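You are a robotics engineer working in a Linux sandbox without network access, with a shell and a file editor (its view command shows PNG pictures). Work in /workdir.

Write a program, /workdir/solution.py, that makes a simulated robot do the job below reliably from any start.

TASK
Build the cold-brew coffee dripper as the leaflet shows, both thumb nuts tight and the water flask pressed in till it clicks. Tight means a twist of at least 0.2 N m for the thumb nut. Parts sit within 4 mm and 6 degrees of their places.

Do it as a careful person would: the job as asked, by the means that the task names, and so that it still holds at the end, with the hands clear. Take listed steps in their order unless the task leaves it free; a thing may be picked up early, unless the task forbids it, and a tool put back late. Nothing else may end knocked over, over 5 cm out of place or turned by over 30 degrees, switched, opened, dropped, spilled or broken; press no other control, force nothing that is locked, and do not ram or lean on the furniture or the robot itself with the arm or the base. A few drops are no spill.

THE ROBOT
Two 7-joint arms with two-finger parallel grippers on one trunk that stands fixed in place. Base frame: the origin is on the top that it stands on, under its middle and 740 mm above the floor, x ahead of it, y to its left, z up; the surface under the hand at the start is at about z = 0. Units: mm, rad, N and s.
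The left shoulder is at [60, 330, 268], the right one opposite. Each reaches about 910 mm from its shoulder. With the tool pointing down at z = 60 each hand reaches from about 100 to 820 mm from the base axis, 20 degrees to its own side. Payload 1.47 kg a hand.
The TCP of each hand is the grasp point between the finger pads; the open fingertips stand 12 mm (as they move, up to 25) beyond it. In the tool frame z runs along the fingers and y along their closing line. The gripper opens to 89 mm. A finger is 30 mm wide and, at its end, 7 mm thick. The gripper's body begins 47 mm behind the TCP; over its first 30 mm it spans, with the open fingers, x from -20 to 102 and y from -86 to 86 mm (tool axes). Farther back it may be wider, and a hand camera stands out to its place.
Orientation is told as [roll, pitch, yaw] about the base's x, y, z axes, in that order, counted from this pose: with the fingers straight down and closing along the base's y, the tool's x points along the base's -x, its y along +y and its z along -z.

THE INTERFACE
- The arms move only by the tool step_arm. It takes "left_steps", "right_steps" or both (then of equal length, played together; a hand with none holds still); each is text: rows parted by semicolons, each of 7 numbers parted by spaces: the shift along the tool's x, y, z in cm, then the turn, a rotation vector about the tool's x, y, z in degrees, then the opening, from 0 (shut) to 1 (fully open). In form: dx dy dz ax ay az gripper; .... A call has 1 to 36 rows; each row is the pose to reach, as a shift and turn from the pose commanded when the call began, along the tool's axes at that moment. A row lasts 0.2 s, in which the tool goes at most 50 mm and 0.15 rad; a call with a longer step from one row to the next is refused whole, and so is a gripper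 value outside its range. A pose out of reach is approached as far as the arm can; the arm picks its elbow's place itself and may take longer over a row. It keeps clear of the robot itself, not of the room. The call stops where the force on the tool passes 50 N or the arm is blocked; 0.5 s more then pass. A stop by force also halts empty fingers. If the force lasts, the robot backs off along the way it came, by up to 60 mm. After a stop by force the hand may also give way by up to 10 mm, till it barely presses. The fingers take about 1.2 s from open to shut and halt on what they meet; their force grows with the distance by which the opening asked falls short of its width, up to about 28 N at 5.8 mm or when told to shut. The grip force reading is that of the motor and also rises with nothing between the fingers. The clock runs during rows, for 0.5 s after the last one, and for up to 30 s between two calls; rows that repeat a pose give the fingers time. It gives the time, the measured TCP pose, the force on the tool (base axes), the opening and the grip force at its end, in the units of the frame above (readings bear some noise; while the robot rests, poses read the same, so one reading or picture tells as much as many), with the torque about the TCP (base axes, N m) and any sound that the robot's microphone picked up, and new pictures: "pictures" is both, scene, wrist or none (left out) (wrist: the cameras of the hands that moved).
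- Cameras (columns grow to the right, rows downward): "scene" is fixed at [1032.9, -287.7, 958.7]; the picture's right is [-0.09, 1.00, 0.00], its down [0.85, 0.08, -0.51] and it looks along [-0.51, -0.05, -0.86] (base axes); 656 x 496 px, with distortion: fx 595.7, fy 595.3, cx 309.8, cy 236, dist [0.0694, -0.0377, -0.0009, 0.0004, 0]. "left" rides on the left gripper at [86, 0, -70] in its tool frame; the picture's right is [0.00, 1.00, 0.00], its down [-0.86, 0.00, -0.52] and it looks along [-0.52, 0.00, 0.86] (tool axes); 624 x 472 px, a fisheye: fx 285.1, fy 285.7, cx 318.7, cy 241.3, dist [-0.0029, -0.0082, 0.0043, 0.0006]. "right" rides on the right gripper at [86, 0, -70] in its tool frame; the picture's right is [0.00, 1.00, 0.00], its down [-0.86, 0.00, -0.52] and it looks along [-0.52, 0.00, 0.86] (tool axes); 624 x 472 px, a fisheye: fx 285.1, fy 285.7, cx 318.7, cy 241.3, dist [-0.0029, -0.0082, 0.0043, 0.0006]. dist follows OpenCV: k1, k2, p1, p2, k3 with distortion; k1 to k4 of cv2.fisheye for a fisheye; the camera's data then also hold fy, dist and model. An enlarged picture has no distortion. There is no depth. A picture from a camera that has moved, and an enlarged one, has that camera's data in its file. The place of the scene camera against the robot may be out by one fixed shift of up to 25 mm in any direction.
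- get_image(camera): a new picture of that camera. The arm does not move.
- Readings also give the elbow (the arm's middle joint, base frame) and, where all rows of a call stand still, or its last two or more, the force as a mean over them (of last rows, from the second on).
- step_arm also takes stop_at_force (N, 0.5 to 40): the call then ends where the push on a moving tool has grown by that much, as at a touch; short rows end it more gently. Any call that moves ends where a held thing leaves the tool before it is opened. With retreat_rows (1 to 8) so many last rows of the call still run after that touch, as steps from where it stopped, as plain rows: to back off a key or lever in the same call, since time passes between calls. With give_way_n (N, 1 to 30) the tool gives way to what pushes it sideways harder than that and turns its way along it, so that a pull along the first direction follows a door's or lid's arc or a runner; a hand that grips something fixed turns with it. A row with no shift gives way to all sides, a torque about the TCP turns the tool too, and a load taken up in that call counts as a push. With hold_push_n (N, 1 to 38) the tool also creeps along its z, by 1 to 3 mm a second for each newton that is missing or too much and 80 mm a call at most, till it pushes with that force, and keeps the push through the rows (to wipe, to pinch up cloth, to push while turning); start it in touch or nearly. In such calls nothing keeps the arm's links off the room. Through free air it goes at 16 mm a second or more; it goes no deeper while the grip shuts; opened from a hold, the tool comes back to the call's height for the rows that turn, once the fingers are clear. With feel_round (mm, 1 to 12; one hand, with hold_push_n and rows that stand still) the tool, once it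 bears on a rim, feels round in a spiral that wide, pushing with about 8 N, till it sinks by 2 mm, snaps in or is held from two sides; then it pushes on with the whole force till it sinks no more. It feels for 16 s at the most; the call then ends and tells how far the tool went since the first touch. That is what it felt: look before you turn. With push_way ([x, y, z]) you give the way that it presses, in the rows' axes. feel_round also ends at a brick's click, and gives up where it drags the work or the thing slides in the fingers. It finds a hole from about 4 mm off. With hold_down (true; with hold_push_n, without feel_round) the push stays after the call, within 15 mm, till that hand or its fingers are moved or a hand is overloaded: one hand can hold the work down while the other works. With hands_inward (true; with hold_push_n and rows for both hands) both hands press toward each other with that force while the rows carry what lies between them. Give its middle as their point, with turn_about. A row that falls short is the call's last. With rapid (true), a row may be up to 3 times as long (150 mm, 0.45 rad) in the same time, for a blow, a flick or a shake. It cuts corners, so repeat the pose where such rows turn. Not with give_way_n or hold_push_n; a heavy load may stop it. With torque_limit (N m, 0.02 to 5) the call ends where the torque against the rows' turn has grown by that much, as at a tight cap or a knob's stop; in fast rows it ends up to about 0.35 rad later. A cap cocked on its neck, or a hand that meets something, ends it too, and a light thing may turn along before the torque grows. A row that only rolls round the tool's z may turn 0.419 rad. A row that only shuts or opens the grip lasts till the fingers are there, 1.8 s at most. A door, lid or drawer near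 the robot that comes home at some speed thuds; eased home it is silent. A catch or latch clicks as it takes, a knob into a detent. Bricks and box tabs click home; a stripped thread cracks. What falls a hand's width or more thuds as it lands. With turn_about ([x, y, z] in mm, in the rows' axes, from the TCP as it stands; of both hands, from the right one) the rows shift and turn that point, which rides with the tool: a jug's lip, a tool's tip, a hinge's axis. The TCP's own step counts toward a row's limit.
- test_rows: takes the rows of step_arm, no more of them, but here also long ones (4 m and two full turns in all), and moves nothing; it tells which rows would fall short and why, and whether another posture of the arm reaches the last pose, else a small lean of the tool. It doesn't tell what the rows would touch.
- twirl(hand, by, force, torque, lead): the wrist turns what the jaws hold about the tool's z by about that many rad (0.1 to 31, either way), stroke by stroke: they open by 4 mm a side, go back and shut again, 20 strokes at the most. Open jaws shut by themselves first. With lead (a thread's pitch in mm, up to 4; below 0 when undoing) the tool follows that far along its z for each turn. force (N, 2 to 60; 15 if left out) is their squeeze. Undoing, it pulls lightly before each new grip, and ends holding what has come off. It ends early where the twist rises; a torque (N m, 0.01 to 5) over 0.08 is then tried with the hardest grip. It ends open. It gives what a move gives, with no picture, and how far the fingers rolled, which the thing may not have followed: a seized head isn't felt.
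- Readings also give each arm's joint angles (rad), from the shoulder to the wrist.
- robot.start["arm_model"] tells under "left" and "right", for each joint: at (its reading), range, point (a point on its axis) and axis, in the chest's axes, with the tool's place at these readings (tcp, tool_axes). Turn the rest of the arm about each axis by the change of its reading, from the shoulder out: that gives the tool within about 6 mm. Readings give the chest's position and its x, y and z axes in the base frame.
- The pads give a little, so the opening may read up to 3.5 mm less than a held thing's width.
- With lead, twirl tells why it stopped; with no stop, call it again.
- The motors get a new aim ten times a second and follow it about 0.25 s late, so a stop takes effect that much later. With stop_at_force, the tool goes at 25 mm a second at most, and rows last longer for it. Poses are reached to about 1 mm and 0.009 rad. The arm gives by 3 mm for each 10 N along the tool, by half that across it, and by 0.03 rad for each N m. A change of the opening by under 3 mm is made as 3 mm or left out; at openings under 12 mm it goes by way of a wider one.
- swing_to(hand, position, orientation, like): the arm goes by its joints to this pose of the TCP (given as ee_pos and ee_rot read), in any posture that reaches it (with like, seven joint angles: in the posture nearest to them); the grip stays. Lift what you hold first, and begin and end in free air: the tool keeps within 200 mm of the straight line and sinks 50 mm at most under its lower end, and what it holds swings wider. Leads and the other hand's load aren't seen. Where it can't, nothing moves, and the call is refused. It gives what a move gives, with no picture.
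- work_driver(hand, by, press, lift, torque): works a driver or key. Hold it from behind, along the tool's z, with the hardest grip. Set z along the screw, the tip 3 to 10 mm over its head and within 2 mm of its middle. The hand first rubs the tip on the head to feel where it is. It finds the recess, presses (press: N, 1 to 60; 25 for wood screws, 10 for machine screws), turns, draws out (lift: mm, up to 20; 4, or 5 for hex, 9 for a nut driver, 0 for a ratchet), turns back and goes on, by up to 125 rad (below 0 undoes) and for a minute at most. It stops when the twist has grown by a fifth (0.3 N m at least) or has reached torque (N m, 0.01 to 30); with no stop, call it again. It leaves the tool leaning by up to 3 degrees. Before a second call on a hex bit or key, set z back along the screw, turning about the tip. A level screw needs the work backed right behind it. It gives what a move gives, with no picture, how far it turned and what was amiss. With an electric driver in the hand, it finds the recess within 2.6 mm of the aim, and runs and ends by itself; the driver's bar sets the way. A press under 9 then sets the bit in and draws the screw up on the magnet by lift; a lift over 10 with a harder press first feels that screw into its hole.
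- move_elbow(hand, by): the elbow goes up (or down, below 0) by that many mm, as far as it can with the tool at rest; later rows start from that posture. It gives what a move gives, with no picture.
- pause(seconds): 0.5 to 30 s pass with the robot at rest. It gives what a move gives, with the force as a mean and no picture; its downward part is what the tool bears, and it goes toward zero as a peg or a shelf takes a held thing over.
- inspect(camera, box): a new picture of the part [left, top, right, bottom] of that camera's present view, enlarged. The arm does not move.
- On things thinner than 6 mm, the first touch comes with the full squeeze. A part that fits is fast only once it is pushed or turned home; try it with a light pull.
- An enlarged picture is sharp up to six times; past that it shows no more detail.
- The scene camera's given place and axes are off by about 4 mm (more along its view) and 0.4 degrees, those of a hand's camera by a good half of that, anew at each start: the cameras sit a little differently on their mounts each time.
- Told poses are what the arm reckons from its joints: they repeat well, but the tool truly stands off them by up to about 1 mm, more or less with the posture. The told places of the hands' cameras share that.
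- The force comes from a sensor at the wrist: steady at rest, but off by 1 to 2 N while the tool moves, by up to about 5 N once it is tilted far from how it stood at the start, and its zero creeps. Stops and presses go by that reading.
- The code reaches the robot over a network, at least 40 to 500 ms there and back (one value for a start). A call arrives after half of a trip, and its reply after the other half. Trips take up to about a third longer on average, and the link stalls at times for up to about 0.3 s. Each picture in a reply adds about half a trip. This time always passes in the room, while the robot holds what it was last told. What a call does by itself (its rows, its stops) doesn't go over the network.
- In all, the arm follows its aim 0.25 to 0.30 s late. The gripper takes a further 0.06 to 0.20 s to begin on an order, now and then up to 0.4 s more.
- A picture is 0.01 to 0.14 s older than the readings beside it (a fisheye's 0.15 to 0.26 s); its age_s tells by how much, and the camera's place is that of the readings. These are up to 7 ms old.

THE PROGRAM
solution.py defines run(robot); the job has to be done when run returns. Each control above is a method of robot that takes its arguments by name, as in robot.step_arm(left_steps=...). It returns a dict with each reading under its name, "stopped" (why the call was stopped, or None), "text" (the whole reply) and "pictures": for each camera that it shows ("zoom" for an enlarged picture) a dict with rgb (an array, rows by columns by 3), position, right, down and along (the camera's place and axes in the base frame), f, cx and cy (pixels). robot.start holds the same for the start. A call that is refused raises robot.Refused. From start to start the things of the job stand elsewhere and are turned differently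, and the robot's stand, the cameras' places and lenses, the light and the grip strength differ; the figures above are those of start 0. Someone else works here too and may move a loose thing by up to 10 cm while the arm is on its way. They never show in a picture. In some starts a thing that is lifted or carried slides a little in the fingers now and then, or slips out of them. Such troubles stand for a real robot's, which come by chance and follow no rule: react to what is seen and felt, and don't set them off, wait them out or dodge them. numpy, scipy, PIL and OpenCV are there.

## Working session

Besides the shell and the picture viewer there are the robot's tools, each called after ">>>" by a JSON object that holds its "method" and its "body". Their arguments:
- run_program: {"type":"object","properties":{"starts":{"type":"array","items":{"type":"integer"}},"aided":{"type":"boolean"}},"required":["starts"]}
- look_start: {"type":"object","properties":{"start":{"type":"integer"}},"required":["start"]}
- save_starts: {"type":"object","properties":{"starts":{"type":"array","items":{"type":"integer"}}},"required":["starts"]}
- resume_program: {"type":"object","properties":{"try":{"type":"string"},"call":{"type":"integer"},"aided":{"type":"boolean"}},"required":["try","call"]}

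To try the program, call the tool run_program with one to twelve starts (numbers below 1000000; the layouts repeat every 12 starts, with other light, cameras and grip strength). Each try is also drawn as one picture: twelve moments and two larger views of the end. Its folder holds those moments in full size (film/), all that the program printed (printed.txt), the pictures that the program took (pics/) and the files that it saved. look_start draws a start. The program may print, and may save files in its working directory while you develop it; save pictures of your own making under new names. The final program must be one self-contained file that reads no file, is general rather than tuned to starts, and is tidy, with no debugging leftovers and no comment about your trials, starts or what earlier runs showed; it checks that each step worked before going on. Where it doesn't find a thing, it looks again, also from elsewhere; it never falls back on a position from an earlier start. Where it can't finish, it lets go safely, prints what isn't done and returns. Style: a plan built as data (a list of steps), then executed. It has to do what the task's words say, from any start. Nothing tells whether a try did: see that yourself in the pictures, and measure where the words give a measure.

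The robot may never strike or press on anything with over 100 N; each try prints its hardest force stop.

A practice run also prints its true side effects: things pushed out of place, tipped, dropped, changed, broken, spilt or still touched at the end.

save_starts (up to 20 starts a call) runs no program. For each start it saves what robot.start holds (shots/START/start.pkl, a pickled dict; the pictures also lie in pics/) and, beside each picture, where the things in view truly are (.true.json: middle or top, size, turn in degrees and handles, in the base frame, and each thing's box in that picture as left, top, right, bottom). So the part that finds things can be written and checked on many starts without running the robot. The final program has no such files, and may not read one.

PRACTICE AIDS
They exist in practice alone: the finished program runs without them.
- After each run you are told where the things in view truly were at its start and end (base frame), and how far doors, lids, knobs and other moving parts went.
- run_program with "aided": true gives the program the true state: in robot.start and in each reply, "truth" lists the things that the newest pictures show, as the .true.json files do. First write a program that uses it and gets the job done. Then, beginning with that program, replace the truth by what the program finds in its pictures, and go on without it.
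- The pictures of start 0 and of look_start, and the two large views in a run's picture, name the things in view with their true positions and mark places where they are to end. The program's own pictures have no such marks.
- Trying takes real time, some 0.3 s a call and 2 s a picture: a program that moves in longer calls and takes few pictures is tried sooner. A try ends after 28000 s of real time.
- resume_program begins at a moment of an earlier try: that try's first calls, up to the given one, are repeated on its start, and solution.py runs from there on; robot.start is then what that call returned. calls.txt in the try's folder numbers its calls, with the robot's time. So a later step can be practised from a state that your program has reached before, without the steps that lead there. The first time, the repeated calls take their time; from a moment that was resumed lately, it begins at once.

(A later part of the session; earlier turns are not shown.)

```bash
cd /workdir; cat src/50_planning*
```

```text
# ---------------------------------------------------------------- planning of motions

ROOMY = 20.0        # clearance (mm) at which a hand may swing
SNUG = 1.5          # least clearance of a hand on a straight way
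PAD_SPOTS = [(0, 0), (6, 0), (-6, 0), (11.5, 0), (-11.5, 0), (0, 6), (0, 13), (0, 21)]     # aside, and from the tip
ROBOT = [Body(MAST, frame()), *(Body(STAND, frame(SHOULDER[side] * [1, 1, 0])) for side in SIDES)]


def hand_gaps(poses, gap, bodies, stride=1):
    """Clearance of the hand at each tool pose; a stride makes it rough and quick."""
    model = hand(gap)
    return np.min(gaps(carried(poses, model.points[::stride]), bodies) - model.radii[::stride], -1)


def load_gaps(poses, kind, grip, bodies):
    """Clearance of a held part at each tool pose."""
    return gaps(carried(np.asarray(poses) @ grip, kind.shape.skin(9)), bodies).min(-1)


def ball_gaps(middles, radii, others, other_radii):
    squares = (np.sum(middles ** 2, -1)[..., :, None] + np.sum(others ** 2, -1)[..., None, :]
               - 2 * middles @ others.swapaxes(-1, -2))
    return np.min(np.sqrt(np.abs(squares)) - radii[:, None] - other_radii, (-1, -2))


def whole_arm(side, joints):
    """Middles and radii of balls that fill an arm with its hand."""
    balls = np.concatenate([arm_balls(side, joints), carried(tool_pose(side, joints), HAND_BALLS)], -2)
    return balls, np.concatenate([BALL_RADII, HAND_BALL_RADII])


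@dataclass
class Visit:
    """How a hand comes to a part at rest and leaves it: empty along its own axis, laden upwards."""
    side: str
    pose: np.ndarray            # the tool at the part
    grip: np.ndarray            # the part in the tool frame
    opening: float
    backs: np.ndarray           # the tool along the empty way
    lifts: np.ndarray           # the tool along the laden way
    back_joints: np.ndarray
    lift_joints: np.ndarray
    cost: float


@dataclass(eq=False)
class Seat:
    """Where a part is to rest, and how far above that it enters what guides it."""
    pose: np.ndarray
    entry: float = 0.0
    cost: float = 0.0


@functools.cache
def grips(kind):
    """Ways to hold a part, as (cost, whether the tool is on its axis, the tool in its frame), the best first."""
    low, high, width = kind.grip
    heights, step = np.arange(low + 0.25, high, 0.5), (high - low) ** 1.3 / 22
    found = []
    for lean in np.radians(kind.leans):
        axes, options = spin(1, lean) @ POINTING_DOWN, []
        for (aside, depth), height in itertools.product(PAD_SPOTS, np.arange(low - 6, high + 6, step)):
            tool = frame(Z * height - axes @ [aside, 0, fingertip(width) - depth], axes)
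            x, _, z = to_local(tool, heights[:, None] * Z).T - np.array([[0], [0], [fingertip(width)]])
            pressed = (np.abs(x) < PAD_HALF_WIDTH - 2.5) & (z < -0.5) & (z > 2 - PAD_LENGTH)
            length, axial = pressed.sum() * 0.5, lean == aside == 0
            if length >= 3 + (high - low) / 6 and (axial or kind.folds != 2):
                options.append((1.8 * max(0, 1 - length / min(27, high - low - 2)) + 0.04 * abs(x[pressed].mean())
                                + 0.03 * max(0, 5 + z[pressed].mean()) + 0.004 * (high - heights[pressed].mean())
                                - 0.003 * z[pressed].mean() + 0.5 * np.arcsin(np.sin(lean)) ** 2 + 0.6 * (lean > 0),
                                axial, tool))
        kept = []
        for option in sorted(options, key=lambda option: option[0]):
            tool = option[2] if kind.folds != 2 else frame(axes=spin(2, 0.5)) @ option[2]
            if (all(np.linalg.norm(option[2] - other[2]) > 0.9 * step for other in kept)
                    and kind.shape.distance(to_world(tool, hand(width).coarse)).min() > 7):
                kept.append(option)
        found += kept
    return sorted(found, key=lambda grip: grip[0])


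def turns_about_axis(kind, free):
    """Turns of a hand about a part's axis; free says whether the pads may take another spot of the part."""
    if kind.folds == 2 and free:
        angles = np.radians([side + skew for side in (0, 180) for skew in (0, -20, 20, -30, 30, -38, 38)])
    else:
        angles = np.linspace(0, 2 * np.pi, kind.folds or 24, endpoint=False)
    return np.array([frame(axes=spin(2, angle)) for angle in angles])


class Planner:
    """Finds ways for the arms among the bodies of the room."""

    def __init__(self, bodies, arms):
        self.bodies, self.arms = bodies, arms
        self.random = np.random.default_rng(0)
        self.remembered = {}
        self.barred = []                        # (side, tool pose) that is not to be tried again
        self.shunned = [Body(FENCE, frame())]   # room in which something may stand

    def things(self, *ignored):
        held = [arm.held for arm in self.arms.values()]
        return [body for body in self.bodies + ROBOT if body not in ignored and body not in held]

    def obstacles(self, *ignored):
        return self.things(*ignored) + self.shunned

    @contextlib.contextmanager
    def shunning(self, kind, pose):
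        self.shunned.append(Body(kind, pose))
        try:
            yield
        finally:
            self.shunned.pop()

    def arm_gaps(self, side, joints, parked=True):
        """Clearance of an arm's links from the room, from the other arm (parked or as it is) and from itself."""
        balls, radii = whole_arm(side, joints)
        idle = self.arms[OTHER[side]]
        things = [body for body in self.obstacles() if body not in ROBOT]
        count = len(BALL_RADII)
        return np.min([
            np.min(gaps(balls[..., :count, :], things, 135) - BALL_RADII - BALL_BULGES, -1),
            np.min(gaps(balls[..., FOREARM_BALLS:count, :], ROBOT, 75) - BALL_RADII[FOREARM_BALLS:], -1) - 8,
            ball_gaps(balls, radii, *whole_arm(idle.side, idle.rest if parked else idle.joints)) - 45,
            ball_gaps(balls[..., WRIST_BALLS:, :], radii[WRIST_BALLS:],
                      balls[..., :FOREARM_BALLS, :], radii[:FOREARM_BALLS]) - 8,
            ball_gaps(balls[..., count:, :], radii[count:],
                      balls[..., FOREARM_BALLS:WRIST_BALLS, :], radii[FOREARM_BALLS:WRIST_BALLS])], 0)

    def efforts(self, side, pose):
        """The postures that reach a pose, and what each costs."""
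        options = postures(side, pose)
        costs = 0.4 * strain(side, options) + np.abs(options - self.arms[side].joints) @ JOINT_LEVERS / 3500
        return options[costs < 4.5], costs[costs < 4.5]

    def least_efforts(self, side, poses):
        """About the least that reaching each pose costs."""
        least = []
        for pose, key in zip(poses, np.round(poses * [9, 9, 9, 0.04]).astype(int)):
            key = side, key.tobytes(), self.arms[side].joints.tobytes()
            if key not in self.remembered:
                self.remembered[key] = self.efforts(side, pose)[1].min(initial=99) if pose[2, 2] < 0.3 else 99
            least.append(self.remembered[key])
        return np.array(least)

    def good_postures(self, side, pose, count=3):
        """A few unlike postures that reach a pose with the links clear, as (cost, joints)."""
        options, costs = self.efforts(side, pose)
        if not len(options) or any(side == other and np.all(np.array(apart(pose, barred)) < (25, 0.2))
                                   for other, barred in self.barred):
            return []
        room = self.arm_gaps(side, options)
        costs = np.where(room > 0, costs + 0.02 * np.maximum(0, 25 - room), np.inf)
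        chosen = []
        while len(chosen) < count and np.isfinite(costs.min()):
            best = np.argmin(costs)
            chosen.append((costs[best], options[best]))
            costs[np.abs(options - options[best]).max(1) < 0.5] = np.inf
        return chosen

    def visit(self, side, body, seat, tool, budget):
        """The visit of a hand, at tool in the part's frame, to a part in its seat; None if there is none in budget."""
        kind, pose, grip = body.kind, seat.pose @ tool, inverse(tool)
        width, others = kind.grip[2], self.obstacles(body)
        shut = hand_gaps(pose, width, others)
        if shut < SNUG:
            return None
        openings = np.minimum(width + np.array([26, 16, 9, 5]), FULL_GAP)
        room = np.array([hand_gaps(pose, opening, others) for opening in openings])
        costs = tightness(np.minimum(room, shut)) + [0, 0.1, 0.4, 1.2]
        opening, cost = openings[np.argmin(costs)], costs.min() + seat.cost
        options = self.good_postures(side, pose) if cost < budget else []
        if not options or cost + options[0][0] > budget:
            return None

        backs = np.array([shifted(pose, -pose[:3, 2] * way) for way in np.arange(10, 181, 10)])
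        room = hand_gaps(backs, opening, others)
        own = hand_gaps(backs, opening, [Body(kind, seat.pose)])
        backs = way_out(backs, np.minimum(room, own + 1), np.minimum(room, own), 5)
        if backs is None:
            return None
        for slant in (0, 1):
            rises = np.arange(10, seat.entry + 141, 10)
            lifts = np.array([shifted(pose, Z * rise - slant * max(0, rise - seat.entry - 20) * pose[:3, 2])
                              for rise in rises])
            room, load = hand_gaps(lifts, width, others), load_gaps(lifts, kind, grip, others)
            guided = rises < seat.entry + 8
            lifts = way_out(lifts, np.where(guided, room, np.minimum(room, load + 2)), np.minimum(room, load),
                            int(seat.entry + 45) // 10)
            if lifts is None:
                continue
            for effort, joints in options:
                ways = [follow(side, joints, [*way[2::3], way[-1]]) for way in (backs, lifts)]
                if cost + effort < budget and all(way is not None and self.arm_gaps(side, way).min() > 0
                                                  and joint_room(way).min() > 0.12 for way in ways):
                    return Visit(side, pose, grip, opening, backs, lifts, ways[0][-1], ways[1][-1],
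                                 cost + effort + 0.3 * slant)
        return None

    def prospects(self, side, body, seats, tools, budget):
        """The pairs of a seat and a pose of the tool on a part that may be within budget, as (least cost, pair)."""
        pairs = list(itertools.product(seats, tools))
        poses = (np.array([seat.pose for seat in seats])[:, None] @ tools).reshape(-1, 4, 4)
        least = self.least_efforts(side, poses) + np.repeat([seat.cost for seat in seats], len(tools))
        cheap = np.flatnonzero(least < budget)
        if len(cheap):
            least[cheap] += tightness(hand_gaps(poses[cheap], body.kind.grip[2], self.obstacles(body), 7))
        return [(least[k], pairs[k]) for k in np.argsort(least) if least[k] < budget]

    def best_visit(self, side, body, prospects, budget):
        best = None
        for least, (seat, tool) in prospects:
            visit = self.visit(side, body, seat, tool, budget) if least < budget else None
            if visit:
                best, budget = visit, visit.cost - 0.15
        return best

    def placing(self, side, body, seats, grip, budget=9.0):
        """The best way to set a part down that is held with this grip."""
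        tools = turns_about_axis(body.kind, False) @ inverse(grip)
        return self.best_visit(side, body, self.prospects(side, body, seats, tools, budget), budget)

    def transfers(self, body, seats, axial, entry, budget):
        """Better and better ways to take a part up, out of a guide as deep as entry, to set it in one of the seats."""
        for (cost, on_axis, tool), side in itertools.product(grips(body.kind), SIDES):
            tools, spent = turns_about_axis(body.kind, True) @ tool, cost + self.arms[side].reluctance
            for choice in tools[:, None] if body.kind.folds == 2 else [tools]:
                if (axial and not on_axis) or spent > budget - 0.4:
                    continue
                picks = self.prospects(side, body, [Seat(body.pose, entry)], choice, budget - spent)
                places = picks and self.prospects(side, body, seats, turns_about_axis(body.kind, False) @ choice[0],
                                                  budget - spent - picks[0][0])
                place = places and self.best_visit(side, body, places, budget - spent - picks[0][0])
                pick = place and self.best_visit(side, body, picks, budget - spent - place.cost)
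                if pick:
                    budget = spent + pick.cost + place.cost - 0.2
                    yield pick

    def transfer(self, body, seats, axial=False, entry=0.0):
        self.remembered = {}
        return [None, *self.transfers(body, seats, axial, entry, 8)][-1] if seats else None

    def leads_on(self, body, seat, goals, axial):
        """Whether a part could be taken from a seat to one of the goals."""
        pose, body.pose = body.pose, seat.pose
        try:
            return any(self.transfers(body, goals, axial, 0, 7))
        finally:
            body.pose = pose

    def resting_places(self, body, lying):
        """Seats on free spots of the board: for a part that stands as it will in the dripper, or for one that lies."""
        board = next(other for other in self.bodies if other.kind is BOARD)
        spots = to_world(board.pose, list(itertools.product(range(-300, 301, 20), range(-110, 111, 20), [BOARD_TOP])))
        standing = [other for other in self.obstacles(body) if other.kind not in (BOARD, TABLE)]
        room = np.min([gaps(spots + Z * z, standing, 110) for z in (5, 60, 130)], 0)
        merits = room - np.abs(np.linalg.norm(spots - SHOULDER["right"] * [1, 1, 0], axis=1) - 450) / 8
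        seats = []
        for _ in range(3):
            spot = spots[np.argmax(merits)]
            merits[np.linalg.norm(spots - spot, axis=1) < 120] = -np.inf
            for yaw in np.arange(0, 2 * np.pi, np.pi / 2 if lying or body.kind.folds else 7):
                axes = spin(2, yaw) @ spin(1, np.pi / 2 * lying)
                lowest = ((body.shape.corners - body.shape.middle) @ axes[2]).min()
                seats.append(Seat(frame(spot - axes @ body.shape.middle + (2 * lying - lowest) * Z, axes)))
        return seats

    def swing_gaps(self, arm, joints):
        """Clearance of an arm, its hand and its load in each posture."""
        poses, others = tool_pose(arm.side, joints), self.obstacles()
        model = hand(arm.gap)
        room = gaps(carried(poses, model.points[::3]), others).min(-1) - 4
        if arm.held:
            room = np.minimum(room, load_gaps(poses, arm.held.kind, arm.grip, others))
        return np.minimum(room, self.arm_gaps(arm.side, joints, False) + ROOMY - 2)

    def retreat(self, arm, gap):
        """The tool poses along the roomiest straight way on which a hand gets room to swing, and to open to a gap."""
        others, back, ways = self.obstacles(), -arm.pose[:3, 2], []
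        for direction in (Z, unit(Z + back), back):
            poses = np.array([shifted(arm.pose, direction * way) for way in np.arange(0, 201, 10)])
            room = np.minimum(hand_gaps(poses, arm.gap, others), np.maximum(hand_gaps(poses, gap, others), 0))
            if arm.held:
                room = np.minimum(room, load_gaps(poses, arm.held.kind, arm.grip, others))
            room = np.minimum(room, ROOMY)
            while len(poses) > 1 and follow(arm.side, arm.joints, poses) is None:
                poses, room = poses[:-2], room[:-2]
            count = np.argmax(room) + 1
            ways.append((10 * room.max() + 5 * np.minimum(room[:count], 0).sum() + np.sum(room[:count] - ROOMY) / 20,
                         poses[1:count]))
        return max(ways, key=lambda way: way[0])[1]

    def can_swing(self, arm, start, end):
        """Whether the way is clear when all joints turn evenly from start to end."""
        path = np.linspace(start, end, int(np.abs(end - start) @ JOINT_LEVERS / 22) + 3)
        room = self.swing_gaps(arm, path)
        eased = 2.5 * np.arange(len(path))
        return np.all(room > np.min([room[0] + eased - 3, room[-1] + eased[::-1] - 3, 0 * eased + ROOMY - 3], 0))

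    def route(self, arm, goal, direct=True):
        """Postures through which the arm can swing to the goal, or None."""
        nodes = [arm.joints, goal]
        blocked, free = set() if direct else {(0, 1)}, set()
        for spread in (0, 0.25, 0.5, 0.5, 0.8, 0.8):
            shares = np.tile([0, 1, 0.5], 12 if spread else 3)[:, None]
            extra = arm.joints + shares * (goal - arm.joints) + self.random.normal(0, spread, (len(shares), 7))
            extra += np.repeat(np.resize([0.18, 0.4, 0.7], len(shares) // 3), 3)[:, None] * RAISE
            extra = extra[(joint_room(extra).min(1) > 0.2) & (strain(arm.side, extra) < 9)]
            if len(extra):
                nodes += list(extra[self.swing_gaps(arm, extra) > ROOMY])
            lengths = np.abs(np.array(nodes)[:, None] - nodes) @ JOINT_LEVERS + 150
            for _ in range(40):
                for pair in blocked:
                    lengths[pair] = np.inf
                before = csgraph.dijkstra(lengths, indices=0, return_predecessors=True)[1]
                if before[1] < 0:
                    break
                path = [1]
                while path[0]:
                    path.insert(0, before[path[0]])
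                for pair in zip(path, path[1:]):
                    if pair not in free and not self.can_swing(arm, nodes[pair[0]], nodes[pair[1]]):
                        blocked.add(pair)
                        break
                    free.add(pair)
                else:
                    return [nodes[k] for k in path[1:]]
        return None

    def vantage(self, arm, point, distance, rise, bearing, ignored=()):
        """The posture from which the hand's camera sees a point as nearly as it can from the wished direction."""
        options = []
        for farther, steeper, aside, roll in itertools.product((0, 50, 110), (0, 0.25, -0.25),
                                                               np.radians(range(-180, 180, 30)), (0, -0.8, 0.8)):
            toward = heading(bearing + aside, min(rise + steeper, 1.5))
            options.append((farther / 110 + 2.5 * angle_between(toward, heading(bearing, rise)) + 0.5 * abs(roll),
                            point + (distance + farther) * toward,
                            spin(2, bearing + aside + np.pi) @ spin(1, min(rise + steeper, 1.5) - np.pi / 2)
                            @ spin(2, roll) @ spin(1, GAZE) @ POINTING_DOWN))
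        best, budget = None, np.inf
        for cost, eye, axes in sorted(options, key=lambda option: option[0]):
            if cost > budget:
                break
            pose = frame(eye - axes @ arm.mount[:3, 3], axes)
            if (hand_gaps(pose, arm.gap, self.obstacles()) < ROOMY + 3
                    or gaps(np.linspace(eye, point, 40)[:-3], self.things(*ignored)).min() < 0):
                continue
            for effort, joints in self.good_postures(arm.side, pose, 1):
                if cost + effort < budget:
                    best, budget = joints, cost + effort
        return best


def legs(arm, start, end, bend):
    """Postures on an even turn of the joints, so close that the tool goes nearly straight from each to the next.

    With a load, it also turns nearly evenly; bend is the share of the usual tolerance that is allowed.
    """
    path = np.linspace(start, end, 9)
    poses = tool_pose(arm.side, path)
    distance, angle = np.max([apart(pose, blend(poses[0], poses[-1], k / 8)) for k, pose in enumerate(poses)], 0)
    sink = poses[[0, -1], 2, 3].min() - poses[:, 2, 3].min()
    if max(distance / 170, sink / 35, angle / 0.05 if arm.held else 0) < bend:
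        return [end]
    return legs(arm, start, path[4], bend) + legs(arm, path[4], end, bend)


def tightness(room):
    return np.where(room < SNUG, np.inf, 0.02 * np.maximum(0, 15 - room) + 0.25 * np.maximum(0, 4.5 - room))


def way_out(poses, passing, ending, least):
    """The first poses of a straight way: at least so many, none too tight, and up to one that has room to swing."""
    blocked = np.flatnonzero(passing < SNUG)
    ending = np.minimum(ending, ROOMY)[:blocked[0] if len(blocked) else None]
    if len(ending) <= least or ending[least:].max() < 9:
        return None
    return poses[:least + np.argmax(ending[least:]) + 1]
```

```bash
cd /workdir; cat src/60_rig* src/80_work* src/90_plan*
```

```text
# ---------------------------------------------------------------- the robot


class Setback(Exception):
    """Something did not go as planned."""


class NoWay(Setback):
    """An arm can't get to where it should."""


class Astray(Setback):
    """A thing isn't where it was thought to be."""

    def __init__(self, body, message):
        super().__init__(f"the {body.kind.name} {message}")
        self.body = body


class Arm:
    """The readings of one arm, and what its hand holds."""

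    def __init__(self, side, start):
        self.side, self.reluctance = side, 0.9 * SIDES.index(side)
        self.held = self.grip = None        # a body, and its pose in the tool frame
        self.calibrated = False
        self.note(start)
        self.opening = self.gap
        options = postures(side, frame(PARKED[side], spin(2, np.pi / 2) @ POINTING_DOWN))
        self.rest = options[np.argmin(strain(side, options))]
        self.mount = inverse(self.pose) @ told_pose(start["pictures"][side])

    def note(self, reply):
        position, angles, self.joints, self.gap, self.force, self.torque = (
            np.array(reply[f"{self.side}_{name}"], float)[()]
            for name in ("ee_pos", "ee_rot", "joint angles", "finger_gap", "contact_force", "torque"))
        self.pose = frame(position, Rotation.from_euler("xyz", angles).as_matrix() @ POINTING_DOWN)
        if self.held:
            self.held.pose = self.pose @ self.grip

    def hold(self, body, pose):
        self.held, self.grip, body.pose = body, inverse(self.pose) @ pose, pose

    def rows(self, poses):
        lines = []
        for pose in poses:
            change = inverse(self.pose) @ pose
            row = [*change[:3, 3] / 10, *np.degrees(turn_vector(change[:3, :3])), min(1, self.opening / FULL_GAP)]
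            lines.append(" ".join(f"{value:.4f}" for value in row))
        return {f"{self.side}_steps": "; ".join(lines)}


class Rig:
    """The robot's controls and cameras."""

    def __init__(self, robot, bodies):
        self.robot, self.lenses = robot, robot.start["pictures"]
        self.arms = {side: Arm(side, robot.start) for side in SIDES}
        self.planner = Planner(bodies, self.arms)
        self.corrections = {camera: np.eye(4) for camera in self.lenses}
        self.greys = dict.fromkeys(self.lenses, USUAL_GREY)
        self.settled, self.sounds = True, ""

    def call(self, control, **arguments):
        reply = getattr(self.robot, control)(**arguments)
        for arm in self.arms.values():
            arm.note(reply)
        self.settled = control == "pause"
        self.sounds += " ".join(line for line in reply["text"].splitlines() if line.startswith("heard"))
        LOG.call(control, arguments, reply)  #DEV
        for arm in self.arms.values():
            if arm.held and arm.gap < arm.held.kind.grip[2] - 5:
                body, arm.held = arm.held, None
                raise Astray(body, "slipped out of the fingers")
        return reply

    def settle(self):
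        if not self.settled:
            self.call("pause", seconds=0.5)

    def step(self, arm, poses, **options):
        """Takes the tool through poses; gives the last reply."""
        for first in range(0, len(poses), 36):
            reply = self.call("step_arm", **arm.rows(poses[first:first + 36]), **options)
            if reply["stopped"]:
                break
        return reply

    def glide(self, arm, pose, pace=20.0, **options):
        """Moves the tool straight to a pose, by pace mm a row; raises a setback if it doesn't get there."""
        for _ in range(2):
            if self.step(arm, straight(arm.pose, pose, pace), **options)["stopped"]:
                break
            if apart(arm.pose, pose)[0] < 3:
                return
        raise Setback(f"the {arm.side} hand was held up")

    def open(self, arm, gap):
        arm.opening = gap
        self.step(arm, [arm.pose])

    def withdraw(self, arm, gap=None):
        """Takes a hand straight out from among things, and then sets its opening if a gap is given."""
        poses = self.planner.retreat(arm, gap or arm.gap)
        if len(poses):
            self.step(arm, poses, stop_at_force=20)
        if gap and abs(gap - arm.gap) > 2:
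            self.open(arm, gap)

    def hop(self, arm, joints):
        """Swings an arm to a posture by the robot's own way; tells whether it got there."""
        pose = tool_pose(arm.side, joints)
        angles = Rotation.from_matrix(pose[:3, :3] @ POINTING_DOWN).as_euler("xyz")
        try:
            reply = self.call("swing_to", hand=arm.side, position=pose[:3, 3].tolist(), orientation=angles.tolist(),
                              like=joints.tolist())
        except self.robot.Refused:
            LOG.say("REFUSED", traceback.format_exc().splitlines()[-1], arm.joints, joints)  #DEV
            return False
        if reply["stopped"]:
            raise Setback(f"the {arm.side} arm was stopped ({reply['stopped']})")
        np.abs(arm.joints - joints).max() > 0.3 and LOG.say("POSTURE", arm.joints, joints)  #DEV
        return np.abs(arm.joints - joints).max() < 0.6

    def swing(self, arm, goal):
        """Takes an arm to a posture, round what is in the way; the other arm is parked first."""
        if goal is not arm.rest:
            self.park(self.arms[OTHER[arm.side]])
        for bend, direct in ((1, True), (0.25, True), (0.5, False), (0.5, False)):
            route = self.planner.route(arm, goal, direct)
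            if not route:
                break
            if all(self.hop(arm, joints) for start, end in zip([arm.joints, *route], route)
                   for joints in legs(arm, start, end, bend)):
                return
        LOG.say("NOWAY", repr(arm.joints), repr(goal))  #DEV
        self.planner.barred.append((arm.side, tool_pose(arm.side, goal)))
        raise NoWay(f"the {arm.side} arm finds no way")

    def park(self, arm):
        if apart(arm.pose, tool_pose(arm.side, arm.rest))[0] > 10:
            self.swing(arm, arm.rest)

    def view(self, camera, picture):
        blinds = [(body.shape, body.pose, 3.0) for body in ROBOT]
        for arm in self.arms.values():
            if arm.side == camera:
                blinds.append((hand(arm.gap).shape, arm.pose, 1.2))
            else:
                blinds.append((Shape(Balls(*whole_arm(arm.side, arm.joints))), np.eye(4), 15.0))
        pose = told_pose(picture)
        if camera in self.arms:
            pose[:3, 3] = to_world(self.arms[camera].pose, self.arms[camera].mount[:3, 3])
        v = View(picture, pose @ self.corrections[camera], blinds, self.greys[camera]); v.cam = camera; v.arms = {s: (a.pose, a.joints, a.gap) for s, a in self.arms.items()}; LOG.n += picture is not self.lenses[camera]; return v  #DEV
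        return View(picture, pose @ self.corrections[camera], blinds, self.greys[camera])

    def picture(self, camera):
        self.settle()
        return self.view(camera, self.robot.get_image(camera=camera)["pictures"][camera])

    def prospect(self, camera):
        """A view without a new picture, to tell where things would show in one."""
        lens = self.lenses[camera]
        view = self.view(camera, lens)
        if camera in self.arms:
            view.camera = self.arms[camera].pose @ self.arms[camera].mount @ self.corrections[camera]
        return view

    def close_up(self, camera, points):
        """A picture that is enlarged to show some points."""
        self.settle()
        view = self.prospect(camera)
        pixels = view.project(points)
        pixels = pixels[view.contains(pixels, 0)]
        if not len(pixels):
            return self.picture(camera)
        size = np.array(view.rgb.shape[1::-1])
        half = np.minimum(np.maximum(np.ptp(pixels, axis=0) / 2 + 6, 40), (size - 2) / 2)
        if half.max() > 215:
            return self.picture(camera)
        middle = np.clip((pixels.min(0) + pixels.max(0)) / 2, half, size - 1 - half)
        box = np.concatenate([middle - half, middle + half]).round().astype(int).tolist()
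        return self.view(camera, self.robot.inspect(camera=camera, box=box)["pictures"]["zoom"])


# ---------------------------------------------------------------- handling


def differs(a, b, distance, angle):
    return np.any(np.array(apart(a, b)) > (distance, angle))


def over(arm, seat, height):
    """The tool pose, nearest to the present one, that holds a part squarely at a height over its seat."""
    body = arm.held
    axes = turn_onto(body.pose[:3, 2], seat.pose[:3, 2]) @ body.pose[:3, :3]
    if body.kind.folds:
        axes = axes @ spin(2, wrap(body.kind.folds * yaw_of(axes.T @ seat.pose[:3, 0])) / body.kind.folds)
    return frame(seat.pose[:3, 3] + height * Z, axes) @ inverse(arm.grip)


def height_over(arm, seat):
    return arm.held.pose[2, 3] - seat.pose[2, 3]


class Hands:
    """Takes parts up and sets them down."""

    def __init__(self, rig, scout):
        self.rig, self.planner, self.scout = rig, rig.planner, scout
        self.origin = None      # the seat from which the held part was taken
        self.taken = None       # the side and the tool pose with which it was taken

    def approach(self, body, visit):
        """Brings an open hand to a part, looking at that on the way; gives the arm."""
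        arm, tool = self.rig.arms[visit.side], inverse(visit.grip)
        self.scout.prepare(arm)
        self.rig.withdraw(arm, visit.opening)
        self.rig.swing(arm, visit.back_joints)
        for way, pace in ((35, 10), (0, 4)):
            view = self.rig.close_up(arm.side, around(body, 15))
            if body.home is None and not self.scout.track(view, body):
                raise Astray(body, "isn't where it was")
            if body.home is not None and not self.scout.track_dripper([view], body.middle):
                raise Astray(self.scout.one(PLINTH), "isn't where it was")
            goal = body.pose @ tool
            if differs(goal, visit.pose, 9, 0.2):
                raise Setback(f"the {body.kind.name} has moved")
            try:
                self.rig.glide(arm, shifted(goal, -way * goal[:3, 2]), pace, stop_at_force=6)
            except Setback:
                self.planner.barred.append((arm.side, visit.pose))
                raise
        return arm

    def look_in_hand(self, arm, view=None):
        if not self.scout.track_held(view or self.rig.close_up(arm.side, around(arm.held, 15)), arm):
            self.rig.settle()
            raise Astray(arm.held, "doesn't lie in the hand as it should")

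    def pick(self, body, visit, entry=0.0):
        """Takes a part up, out of a guide as deep as entry; gives the arm."""
        arm = self.approach(body, visit)
        self.origin, self.taken = Seat(body.pose, entry), (arm.side, visit.pose)
        self.rig.open(arm, 0)
        if abs(arm.gap + 0.3 - body.kind.grip[2]) > 3:
            self.planner.barred.append(self.taken)
            self.rig.open(arm, visit.opening)
            raise Astray(body, "isn't between the fingers as it should be")
        arm.hold(body, arm.pose @ with_axis_across(inverse(arm.pose) @ body.pose, body.kind))
        lifts = [shifted(arm.pose, pose[:3, 3] - visit.pose[:3, 3]) for pose in visit.lifts]
        if self.rig.step(arm, lifts, stop_at_force=15)["stopped"]:
            self.rig.settle()
            raise Setback(f"the {body.kind.name} caught on something")
        self.look_in_hand(arm)
        return arm

    def descend(self, arm, seat, gate):
        """Lowers a held part till it meets something, slowly at the gate and near its seat."""
        heights = [height_over(arm, seat)]
        while heights[-1] > -6:
            heights.append(heights[-1] - (4 if 8 < heights[-1] < gate - 4 else 1))
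        self.rig.step(arm, [shifted(arm.pose, (height - heights[0]) * Z) for height in heights], stop_at_force=5)

    def release(self, arm, visit):
        """Opens the hand and takes it back along its axis."""
        arm.held = None
        self.rig.open(arm, visit.opening)
        self.rig.glide(arm, shifted(arm.pose, visit.backs[-1][:3, 3] - visit.pose[:3, 3]), 10, stop_at_force=8)

    def put_down(self, arm, seats):
        """Sets a held part down in one of some seats; tells whether there was a way to."""
        body = arm.held
        visit = self.planner.placing(arm.side, body, seats, arm.grip)
        if not visit:
            return False
        self.rig.swing(arm, visit.lift_joints)
        self.scout.track_held(self.rig.close_up(arm.side, around(body, 15)), arm)
        seat = Seat(visit.pose @ visit.grip)
        self.rig.step(arm, straight(arm.pose, over(arm, seat, 8), 8), stop_at_force=5)
        self.descend(arm, seat, 0)
        self.release(arm, visit)
        if not self.scout.track(self.rig.close_up(arm.side, around(body, 15)), body):
            raise Astray(body, "didn't stay where it was put")
        return True

    def resting_places(self, body):
        """Groups of free seats for a part: upright if it can stand, and lying if it is round or long."""
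        return [self.planner.resting_places(body, lying) for lying in (False, True)
                if (body.kind.folds != 2 if lying else body.kind.stands)]

    def put_aside(self, arm):
        """Sets a held part down on a free spot, or else where it came from."""
        self.rig.withdraw(arm)
        groups = self.resting_places(arm.held)
        if any(self.put_down(arm, seats) for seats in (groups[0], [self.origin], groups[-1])):
            self.planner.barred.append(self.taken)

    def stopovers(self, body, goal, axial):
        """The free seats from which a part can go on to a goal, and then those from which it can go to these."""
        free, goals = sum(self.resting_places(body), []), [goal]
        for axial in (axial, False):
            goals = [seat for seat in free if goals and self.planner.leads_on(body, seat, goals, axial)]
            free = [seat for seat in free if seat not in goals]
            yield goals

    def relay(self, body, entry, groups):
        """Takes a part to a seat of the first group that it can be taken to; tells whether there was one."""
        for seats in groups:
            visit = self.planner.transfer(body, seats, entry=entry)
            if visit:
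                arm = self.pick(body, visit, entry)
                if not self.put_down(arm, seats):
                    raise Setback(f"there is no way to set the {body.kind.name} down")
                return True
        return False


# ---------------------------------------------------------------- the steps


@dataclass
class Survey:
    """Finds the board, the leaflet, the plinth and the loose parts."""
    kinds: tuple
    title = "find the parts"
    action = "survey"


@dataclass
class Fit:
    """Sets a part on its hosts, with its foot at a place in the frame of each."""
    part: str
    kind: Kind
    hosts: tuple
    place: tuple
    entry: float        # how far above its place the part begins to be guided
< truncated lines 338-358 >
...."""
    part: str
    forces: tuple
    title: str
    action = "press"


ATTEMPTS = 8
THREAD_PITCH = 1.25
RIM_GAP = 49.0      # the opening at which both fingertips bear on the flask's rim


class Builder:
    """Carries out the steps of a plan."""

    def __init__(self, robot, plan):
        self.plan, self.bodies = plan, []
        self.rig = Rig(robot, self.bodies)
        self.planner, self.scout = self.rig.planner, Searcher(self.rig)
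        self.hands = Hands(self.rig, self.scout)
        self.fits = {step.part: step for step in plan if isinstance(step, Fit)}
        self.parts = {}         # the bodies of the dripper, by name
        self.done = []          # steps
        self.astray = []        # bodies that have to be found again
        self.at_nut = None      # the visit of a hand that has set a nut on and is still round it

    def carry_out(self):
        """Works through the plan; gives the steps that aren't done."""
        setbacks, troubled = collections.Counter(), False
        while left := [step for step in self.plan if step not in self.done]:
            step = left[0]
            LOG.say("=====", step.title); LOG.save()  #DEV
            try:
                if troubled and self.parts:
                    self.recover(step)
                getattr(self, step.action)(step)
                self.done.append(step)
                self.planner.barred.clear()
                troubled = False
            except (Setback, ValueError, self.rig.robot.Refused) as setback:
                print(f"{step.title}: {setback}")
                LOG.say("SETBACK", setback, "" if isinstance(setback, Setback) else traceback.format_exc())  #DEV
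                if isinstance(setback, Astray) and self.parts and setback.body not in self.astray:
                    self.astray.append(setback.body)
                setbacks[step.title] += 1
                troubled, self.at_nut = True, None
                if setbacks[step.title] == ATTEMPTS:
                    break
        self.stand_clear()
        return left

    def clear_hands(self):
        """Leaves both hands empty and out from among things."""
        for arm in self.rig.arms.values():
            if arm.held:
                self.rig.open(arm, 0)
                self.hands.put_aside(arm)
            if not arm.held and arm.opening == 0:
                self.rig.open(arm, min(FULL_GAP, arm.gap + 10))
            self.rig.withdraw(arm)

    def recover(self, step):
        """Puts down what is held, and finds again what has gone astray."""
        for body in self.astray:
            if body in self.planner.things() and body.home is None and gaps(around(body, 0), self.planner.things(body)).min() > 8:
                self.bodies.remove(body)
        self.clear_hands()
        for body in sorted(self.astray, key=lambda body: body.kind is not PLINTH):
            if body.kind is PLINTH:
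                self.scout.seek_dripper()
            elif all(arm.held is not body for arm in self.rig.arms.values()):
                poses = [body.pose] if body in self.bodies else []
                self.bodies[:] = [other for other in self.bodies if other is not body]
                if isinstance(step, Fit) and step.kind is body.kind and not poses and self.depth(step, body, 60):
                    poses = [shifted(self.seat(step).pose, step.rest * Z)]
                self.scout.seek(body.kind, poses, body.middle)
            self.astray.remove(body)

    def stand_clear(self):
        for _ in range(3):
            with contextlib.suppress(Setback, ValueError, self.rig.robot.Refused):
                self.clear_hands()
                for arm in self.rig.arms.values():
                    self.rig.park(arm)
                return

    def survey(self, step):
        self.scout.survey(step.kinds)
        self.parts["plinth"] = self.scout.one(PLINTH)

    def seat(self, step):
        """Where a step's part belongs, by the latest that is known of its hosts."""
        gates = np.array([to_world(self.parts[host].pose, step.place + step.gate * Z) for host in step.hosts])
        along = gates[0] - gates[1] if len(gates) == 2 else self.parts["plinth"].pose[:3, 0]
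        return Seat(frame(gates.mean(0) - step.gate * Z, spin(2, yaw_of(along))), step.entry)

    def loose(self):
        return [body for body in self.bodies if body.kind.grip and body.home is None]

    def depth(self, step, body, within=15):
        """How far a part that is at the place of a step has to be lifted to be free of it; 0 if it is elsewhere."""
        offset = body.pose[:3, 3] - self.seat(step).pose[:3, 3]
        return max(1, step.entry - offset[2]) if np.hypot(*offset[:2]) < within and offset[2] > -10 else 0

    def is_seated(self, step, body, rest):
        offset = body.pose[:3, 3] - self.seat(step).pose[:3, 3] - rest * Z
        LOG.say("   seated?", offset, np.degrees(body.tilt))  #DEV
        return np.hypot(*offset[:2]) < 3.2 and abs(offset[2]) < 2.8 and body.tilt < np.radians(5)

    def fetch(self, step):
        """Takes up a part in a grip that suits its seat; one that lies wrong, or is hemmed in, is first moved."""
        for _ in range(4):
            parts = [body for body in self.loose() if body.kind is step.kind]
            for body in parts:
                entry = self.depth(step, body)
                visit = self.planner.transfer(body, [self.seat(step)], step.kind is NUT, entry)
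                if visit:
                    return self.hands.pick(body, visit, entry)
            distances = {body: gaps(around(body, 0), parts, 99).min() for body in self.loose() if body not in parts}
            neighbours = sorted((body for body in distances if distances[body] < 70), key=distances.get)
            LOG.say("RELAY")  #DEV
            moves = [(body, self.hands.stopovers(body, self.seat(step), step.kind is NUT)) for body in parts]
            moves += [(body, self.hands.resting_places(body)) for body in neighbours]
            if not any(self.hands.relay(body, self.depth(step, body), groups) for body, groups in moves):
                break
        self.planner.barred.clear()
        raise Astray(parts[0], "can't be gripped where it seems to be")

    def line_up(self, arm, step, grip, height, first=False):
        """Measures the held part and its seat in one picture, and holds it at a height over that.

        Tells whether it could, which it can't if the part has slid or meets something.
        """
        gate = self.seat(step).pose[:3, 3] + step.gate * Z
        view = self.rig.close_up(arm.side, np.vstack([around(arm.held, 10), gate + 35 * np.vstack([X, Y, Z, -X, -Y, -Z])]))
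        self.hands.look_in_hand(arm, view)
        if not self.scout.track_dripper([view], gate, PLAYS if first else PLAYS[:1]) and first:
            raise Astray(self.parts["plinth"], "isn't where it was")
        if differs(arm.grip @ frame(Z * step.kind.grip[1]), grip @ frame(Z * step.kind.grip[1]), 5, 0.09):
            return False
        goal = over(arm, self.seat(step), height)
        LOG.say("   miss", (goal @ arm.grip - arm.held.pose)[:3, 3], "h", height_over(arm, self.seat(step)), "turn", np.degrees(apart(goal, arm.pose)[1]))  #DEV
        if apart(goal, arm.pose)[1] < 0.012:
            goal = shifted(arm.pose, (goal @ arm.grip - arm.held.pose)[:3, 3])
        return not self.rig.step(arm, straight(arm.pose, goal, 5), stop_at_force=5)["stopped"]

    def sink(self, arm, step):
        """Lowers the held part into its seat, feeling round where it catches; tells whether it got there."""
        seat = self.seat(step)
        for slack, push in ((2.5, 10), (3, 10), (3.3, 16), (3.6, None)):
            self.hands.descend(arm, seat, step.gate)
            LOG.say("   stop at", height_over(arm, seat), arm.force)  #DEV
            if height_over(arm, seat) < step.rest + slack:
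                return True
            if push:
                self.rig.step(arm, [arm.pose] * 2, hold_push_n=push, feel_round=3, push_way=(-arm.pose[2, :3]).tolist())
        return False

    def insert(self, arm, step):
        """Takes the held part to its seat and into it; gives the visit of the hand."""
        for _ in range(3):
            grip = arm.grip
            visit = self.planner.placing(arm.side, arm.held, [self.seat(step)], grip)
            if not visit:
                break
            self.rig.swing(arm, visit.lift_joints)
            if step.kind.folds == 2:
                self.rig.glide(arm, shifted(arm.pose, 55 * unit(arm.held.pose[:3, 1] * np.sign(
                    arm.held.pose[:3, 1] @ (SHOULDER[arm.side] - arm.pose[:3, 3])))))
            self.rig.sounds = ""
            if (self.line_up(arm, step, grip, step.entry + 15, True) and self.line_up(arm, step, grip, step.gate + 5)
                    and self.line_up(arm, step, grip, step.gate + 3) and self.sink(arm, step)):
                return visit
            rise = step.entry + 30 - height_over(arm, self.seat(step))
            if rise > 0:
                self.rig.glide(arm, shifted(arm.pose, rise * Z), 5, stop_at_force=25)
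        raise Setback(f"the {step.part} doesn't go in")

    def verify(self, arm, step, body, rest):
        """Makes sure that a part that has been let go of sits at a height over its place."""
        view = self.rig.close_up(arm.side, around(body, 25))
        self.scout.track_dripper([view], body.middle)
        if self.scout.track(view, body) and self.is_seated(step, body, rest):
            return
        views = self.scout.examine(body)
        if not views:
            raise Astray(body, "isn't in its place")
        self.scout.track_dripper(views, body.middle)
        if not self.is_seated(step, body, rest):
            raise Setback(f"the {step.part} doesn't sit right")

    def install(self, step):
        body = next((body for body in self.loose() if body.kind is step.kind and self.depth(step, body)
                     and self.is_seated(step, body, step.rest)), None)
        if not body:
            arm = next((arm for arm in self.rig.arms.values() if arm.held), None) or self.fetch(step)
            body, visit = arm.held, self.insert(arm, step)
            if step.kind is NUT and np.hypot(*arm.grip[:2, 3]) < 1.5 and angle_between(arm.grip[:3, 2], -Z) < 0.06:
                self.at_nut, arm.held = visit, None
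            else:
                self.hands.release(arm, visit)
                self.verify(arm, step, body, step.rest)
        self.adopt(step, body, step.rest)
        if not self.at_nut:
            self.scout.move_dripper(self.parts["plinth"].pose)

    def adopt(self, step, body, rest):
        """Makes a part one with the dripper, at a height over its place."""
        hosts = [self.parts[host].home for host in step.hosts]
        body.home = frame(np.mean([to_world(home, step.place) for home in hosts], 0) + rest * Z)
        body.pose = shifted(self.seat(step).pose, rest * Z)
        self.parts[step.part] = body

    def reach(self, body, tool):
        """The visit of a hand to a part of the dripper, with the tool at a pose in the part's frame."""
        for side in SIDES:
            visit = self.planner.placing(side, body, [Seat(body.pose, 30)], inverse(tool))
            if visit:
                return visit
        self.planner.barred.clear()
        raise Setback(f"no hand gets to the {body.kind.name}")

    def tighten(self, step):
        nut, fit_step, visit = self.parts[step.part], self.fits[step.part], self.at_nut
        if not visit:
            visit = self.reach(nut, next(tool for _, axial, tool in grips(NUT) if axial))
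            self.hands.approach(nut, visit)
        arm, self.at_nut = self.rig.arms[visit.side], None
        for _ in range(5):
            reply = self.rig.call("twirl", hand=arm.side, by=31, force=15, torque=step.torque, lead=THREAD_PITCH)
            if reply["stopped"]:
                break
        self.hands.release(arm, visit)
        self.adopt(fit_step, nut, 0)
        nut.home = None
        try:
            self.verify(arm, fit_step, nut, 0)
        except Setback as setback:
            height = nut.pose[2, 3] - self.seat(fit_step).pose[2, 3]
            if isinstance(setback, Astray) or not self.depth(fit_step, nut, 4):
                self.done.remove(fit_step)
            else:
                self.adopt(fit_step, nut, height)
            raise
        self.adopt(fit_step, nut, 0)
        if "torque asked for" not in (reply["stopped"] or ""):
            raise Setback(f"the {step.part} didn't take the twist")

    def press(self, step):
        body = self.parts[step.part]
        visit = self.reach(body, frame(Z * (body.shape.box[1, 2] + fingertip(RIM_GAP) + 5), POINTING_DOWN))
        visit.opening = RIM_GAP
        arm = self.hands.approach(body, visit)
        start = arm.pose
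        for force in step.forces:
            way = int(arm.pose[2, 3] - start[2, 3]) + 23
            self.rig.step(arm, [shifted(arm.pose, -k * Z) for k in range(1, way)],
                          **({"stop_at_force": force} if force <= 40 else {}))
            if clicked := any(sound in self.rig.sounds for sound in ("snap", "click")):
                break
        self.rig.glide(arm, shifted(start, 55 * Z), 10)
        if not clicked:
            raise Setback(f"the {step.part} didn't click")
        self.adopt(self.fits[step.part], body, 0)


# ---------------------------------------------------------------- the plan

POSTS = ("first post", "second post")
PLAN = [
    Survey((NARROW_SHELF, WIDE_SHELF, POST, POST, FLASK, LID, GLASS, CARAFE, VALVE, NUT, NUT, SIEVE)),
    Fit("first post", POST, ("plinth",), (SPAN, 0, 8), entry=26, gate=26),
    Fit("second post", POST, ("plinth",), (-SPAN, 0, 8), entry=26, gate=26),
    Fit("carafe", CARAFE, ("plinth",), (0, 0, 34), entry=4, gate=4),
    Fit("wide shelf", WIDE_SHELF, POSTS, (0, 0, 121.9), entry=124, gate=100),
    Fit("grounds glass", GLASS, ("wide shelf",), (0, 0, -12), entry=22, gate=22),
    Fit("sieve", SIEVE, ("grounds glass",), (0, 0, 45.1), entry=25, gate=25),
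    Fit("narrow shelf", NARROW_SHELF, POSTS, (0, 0, 221.9), entry=24, gate=24),
    Fit("first nut", NUT, POSTS[:1], (0, 0, 232), entry=14, gate=14, rest=9),
    Tighten("first nut", 0.3, "tighten the first nut"),
    Fit("second nut", NUT, POSTS[1:], (0, 0, 232), entry=14, gate=14, rest=9),
    Tighten("second nut", 0.3, "tighten the second nut"),
    Tighten("first nut", 0.3, "make sure that the first nut is still tight"),
    Fit("valve", VALVE, ("narrow shelf",), (0, 0, -18), entry=28, gate=19),
    Fit("flask", FLASK, ("valve",), (0, 0, 32), entry=14, gate=14, rest=1.5),
    Press("flask", (22, 32, 40, 50), "press the flask in"),
    Fit("lid", LID, ("flask",), (0, 0, 78), entry=7, gate=7),
]


def run(robot):
    builder = Builder(robot, PLAN)
    LOG.rig = builder.rig  #DEV
    left = builder.carry_out()
    LOG.save()  #DEV
    print("Not done: " + "; ".join(step.title for step in left) if left else "The dripper is built.")
```

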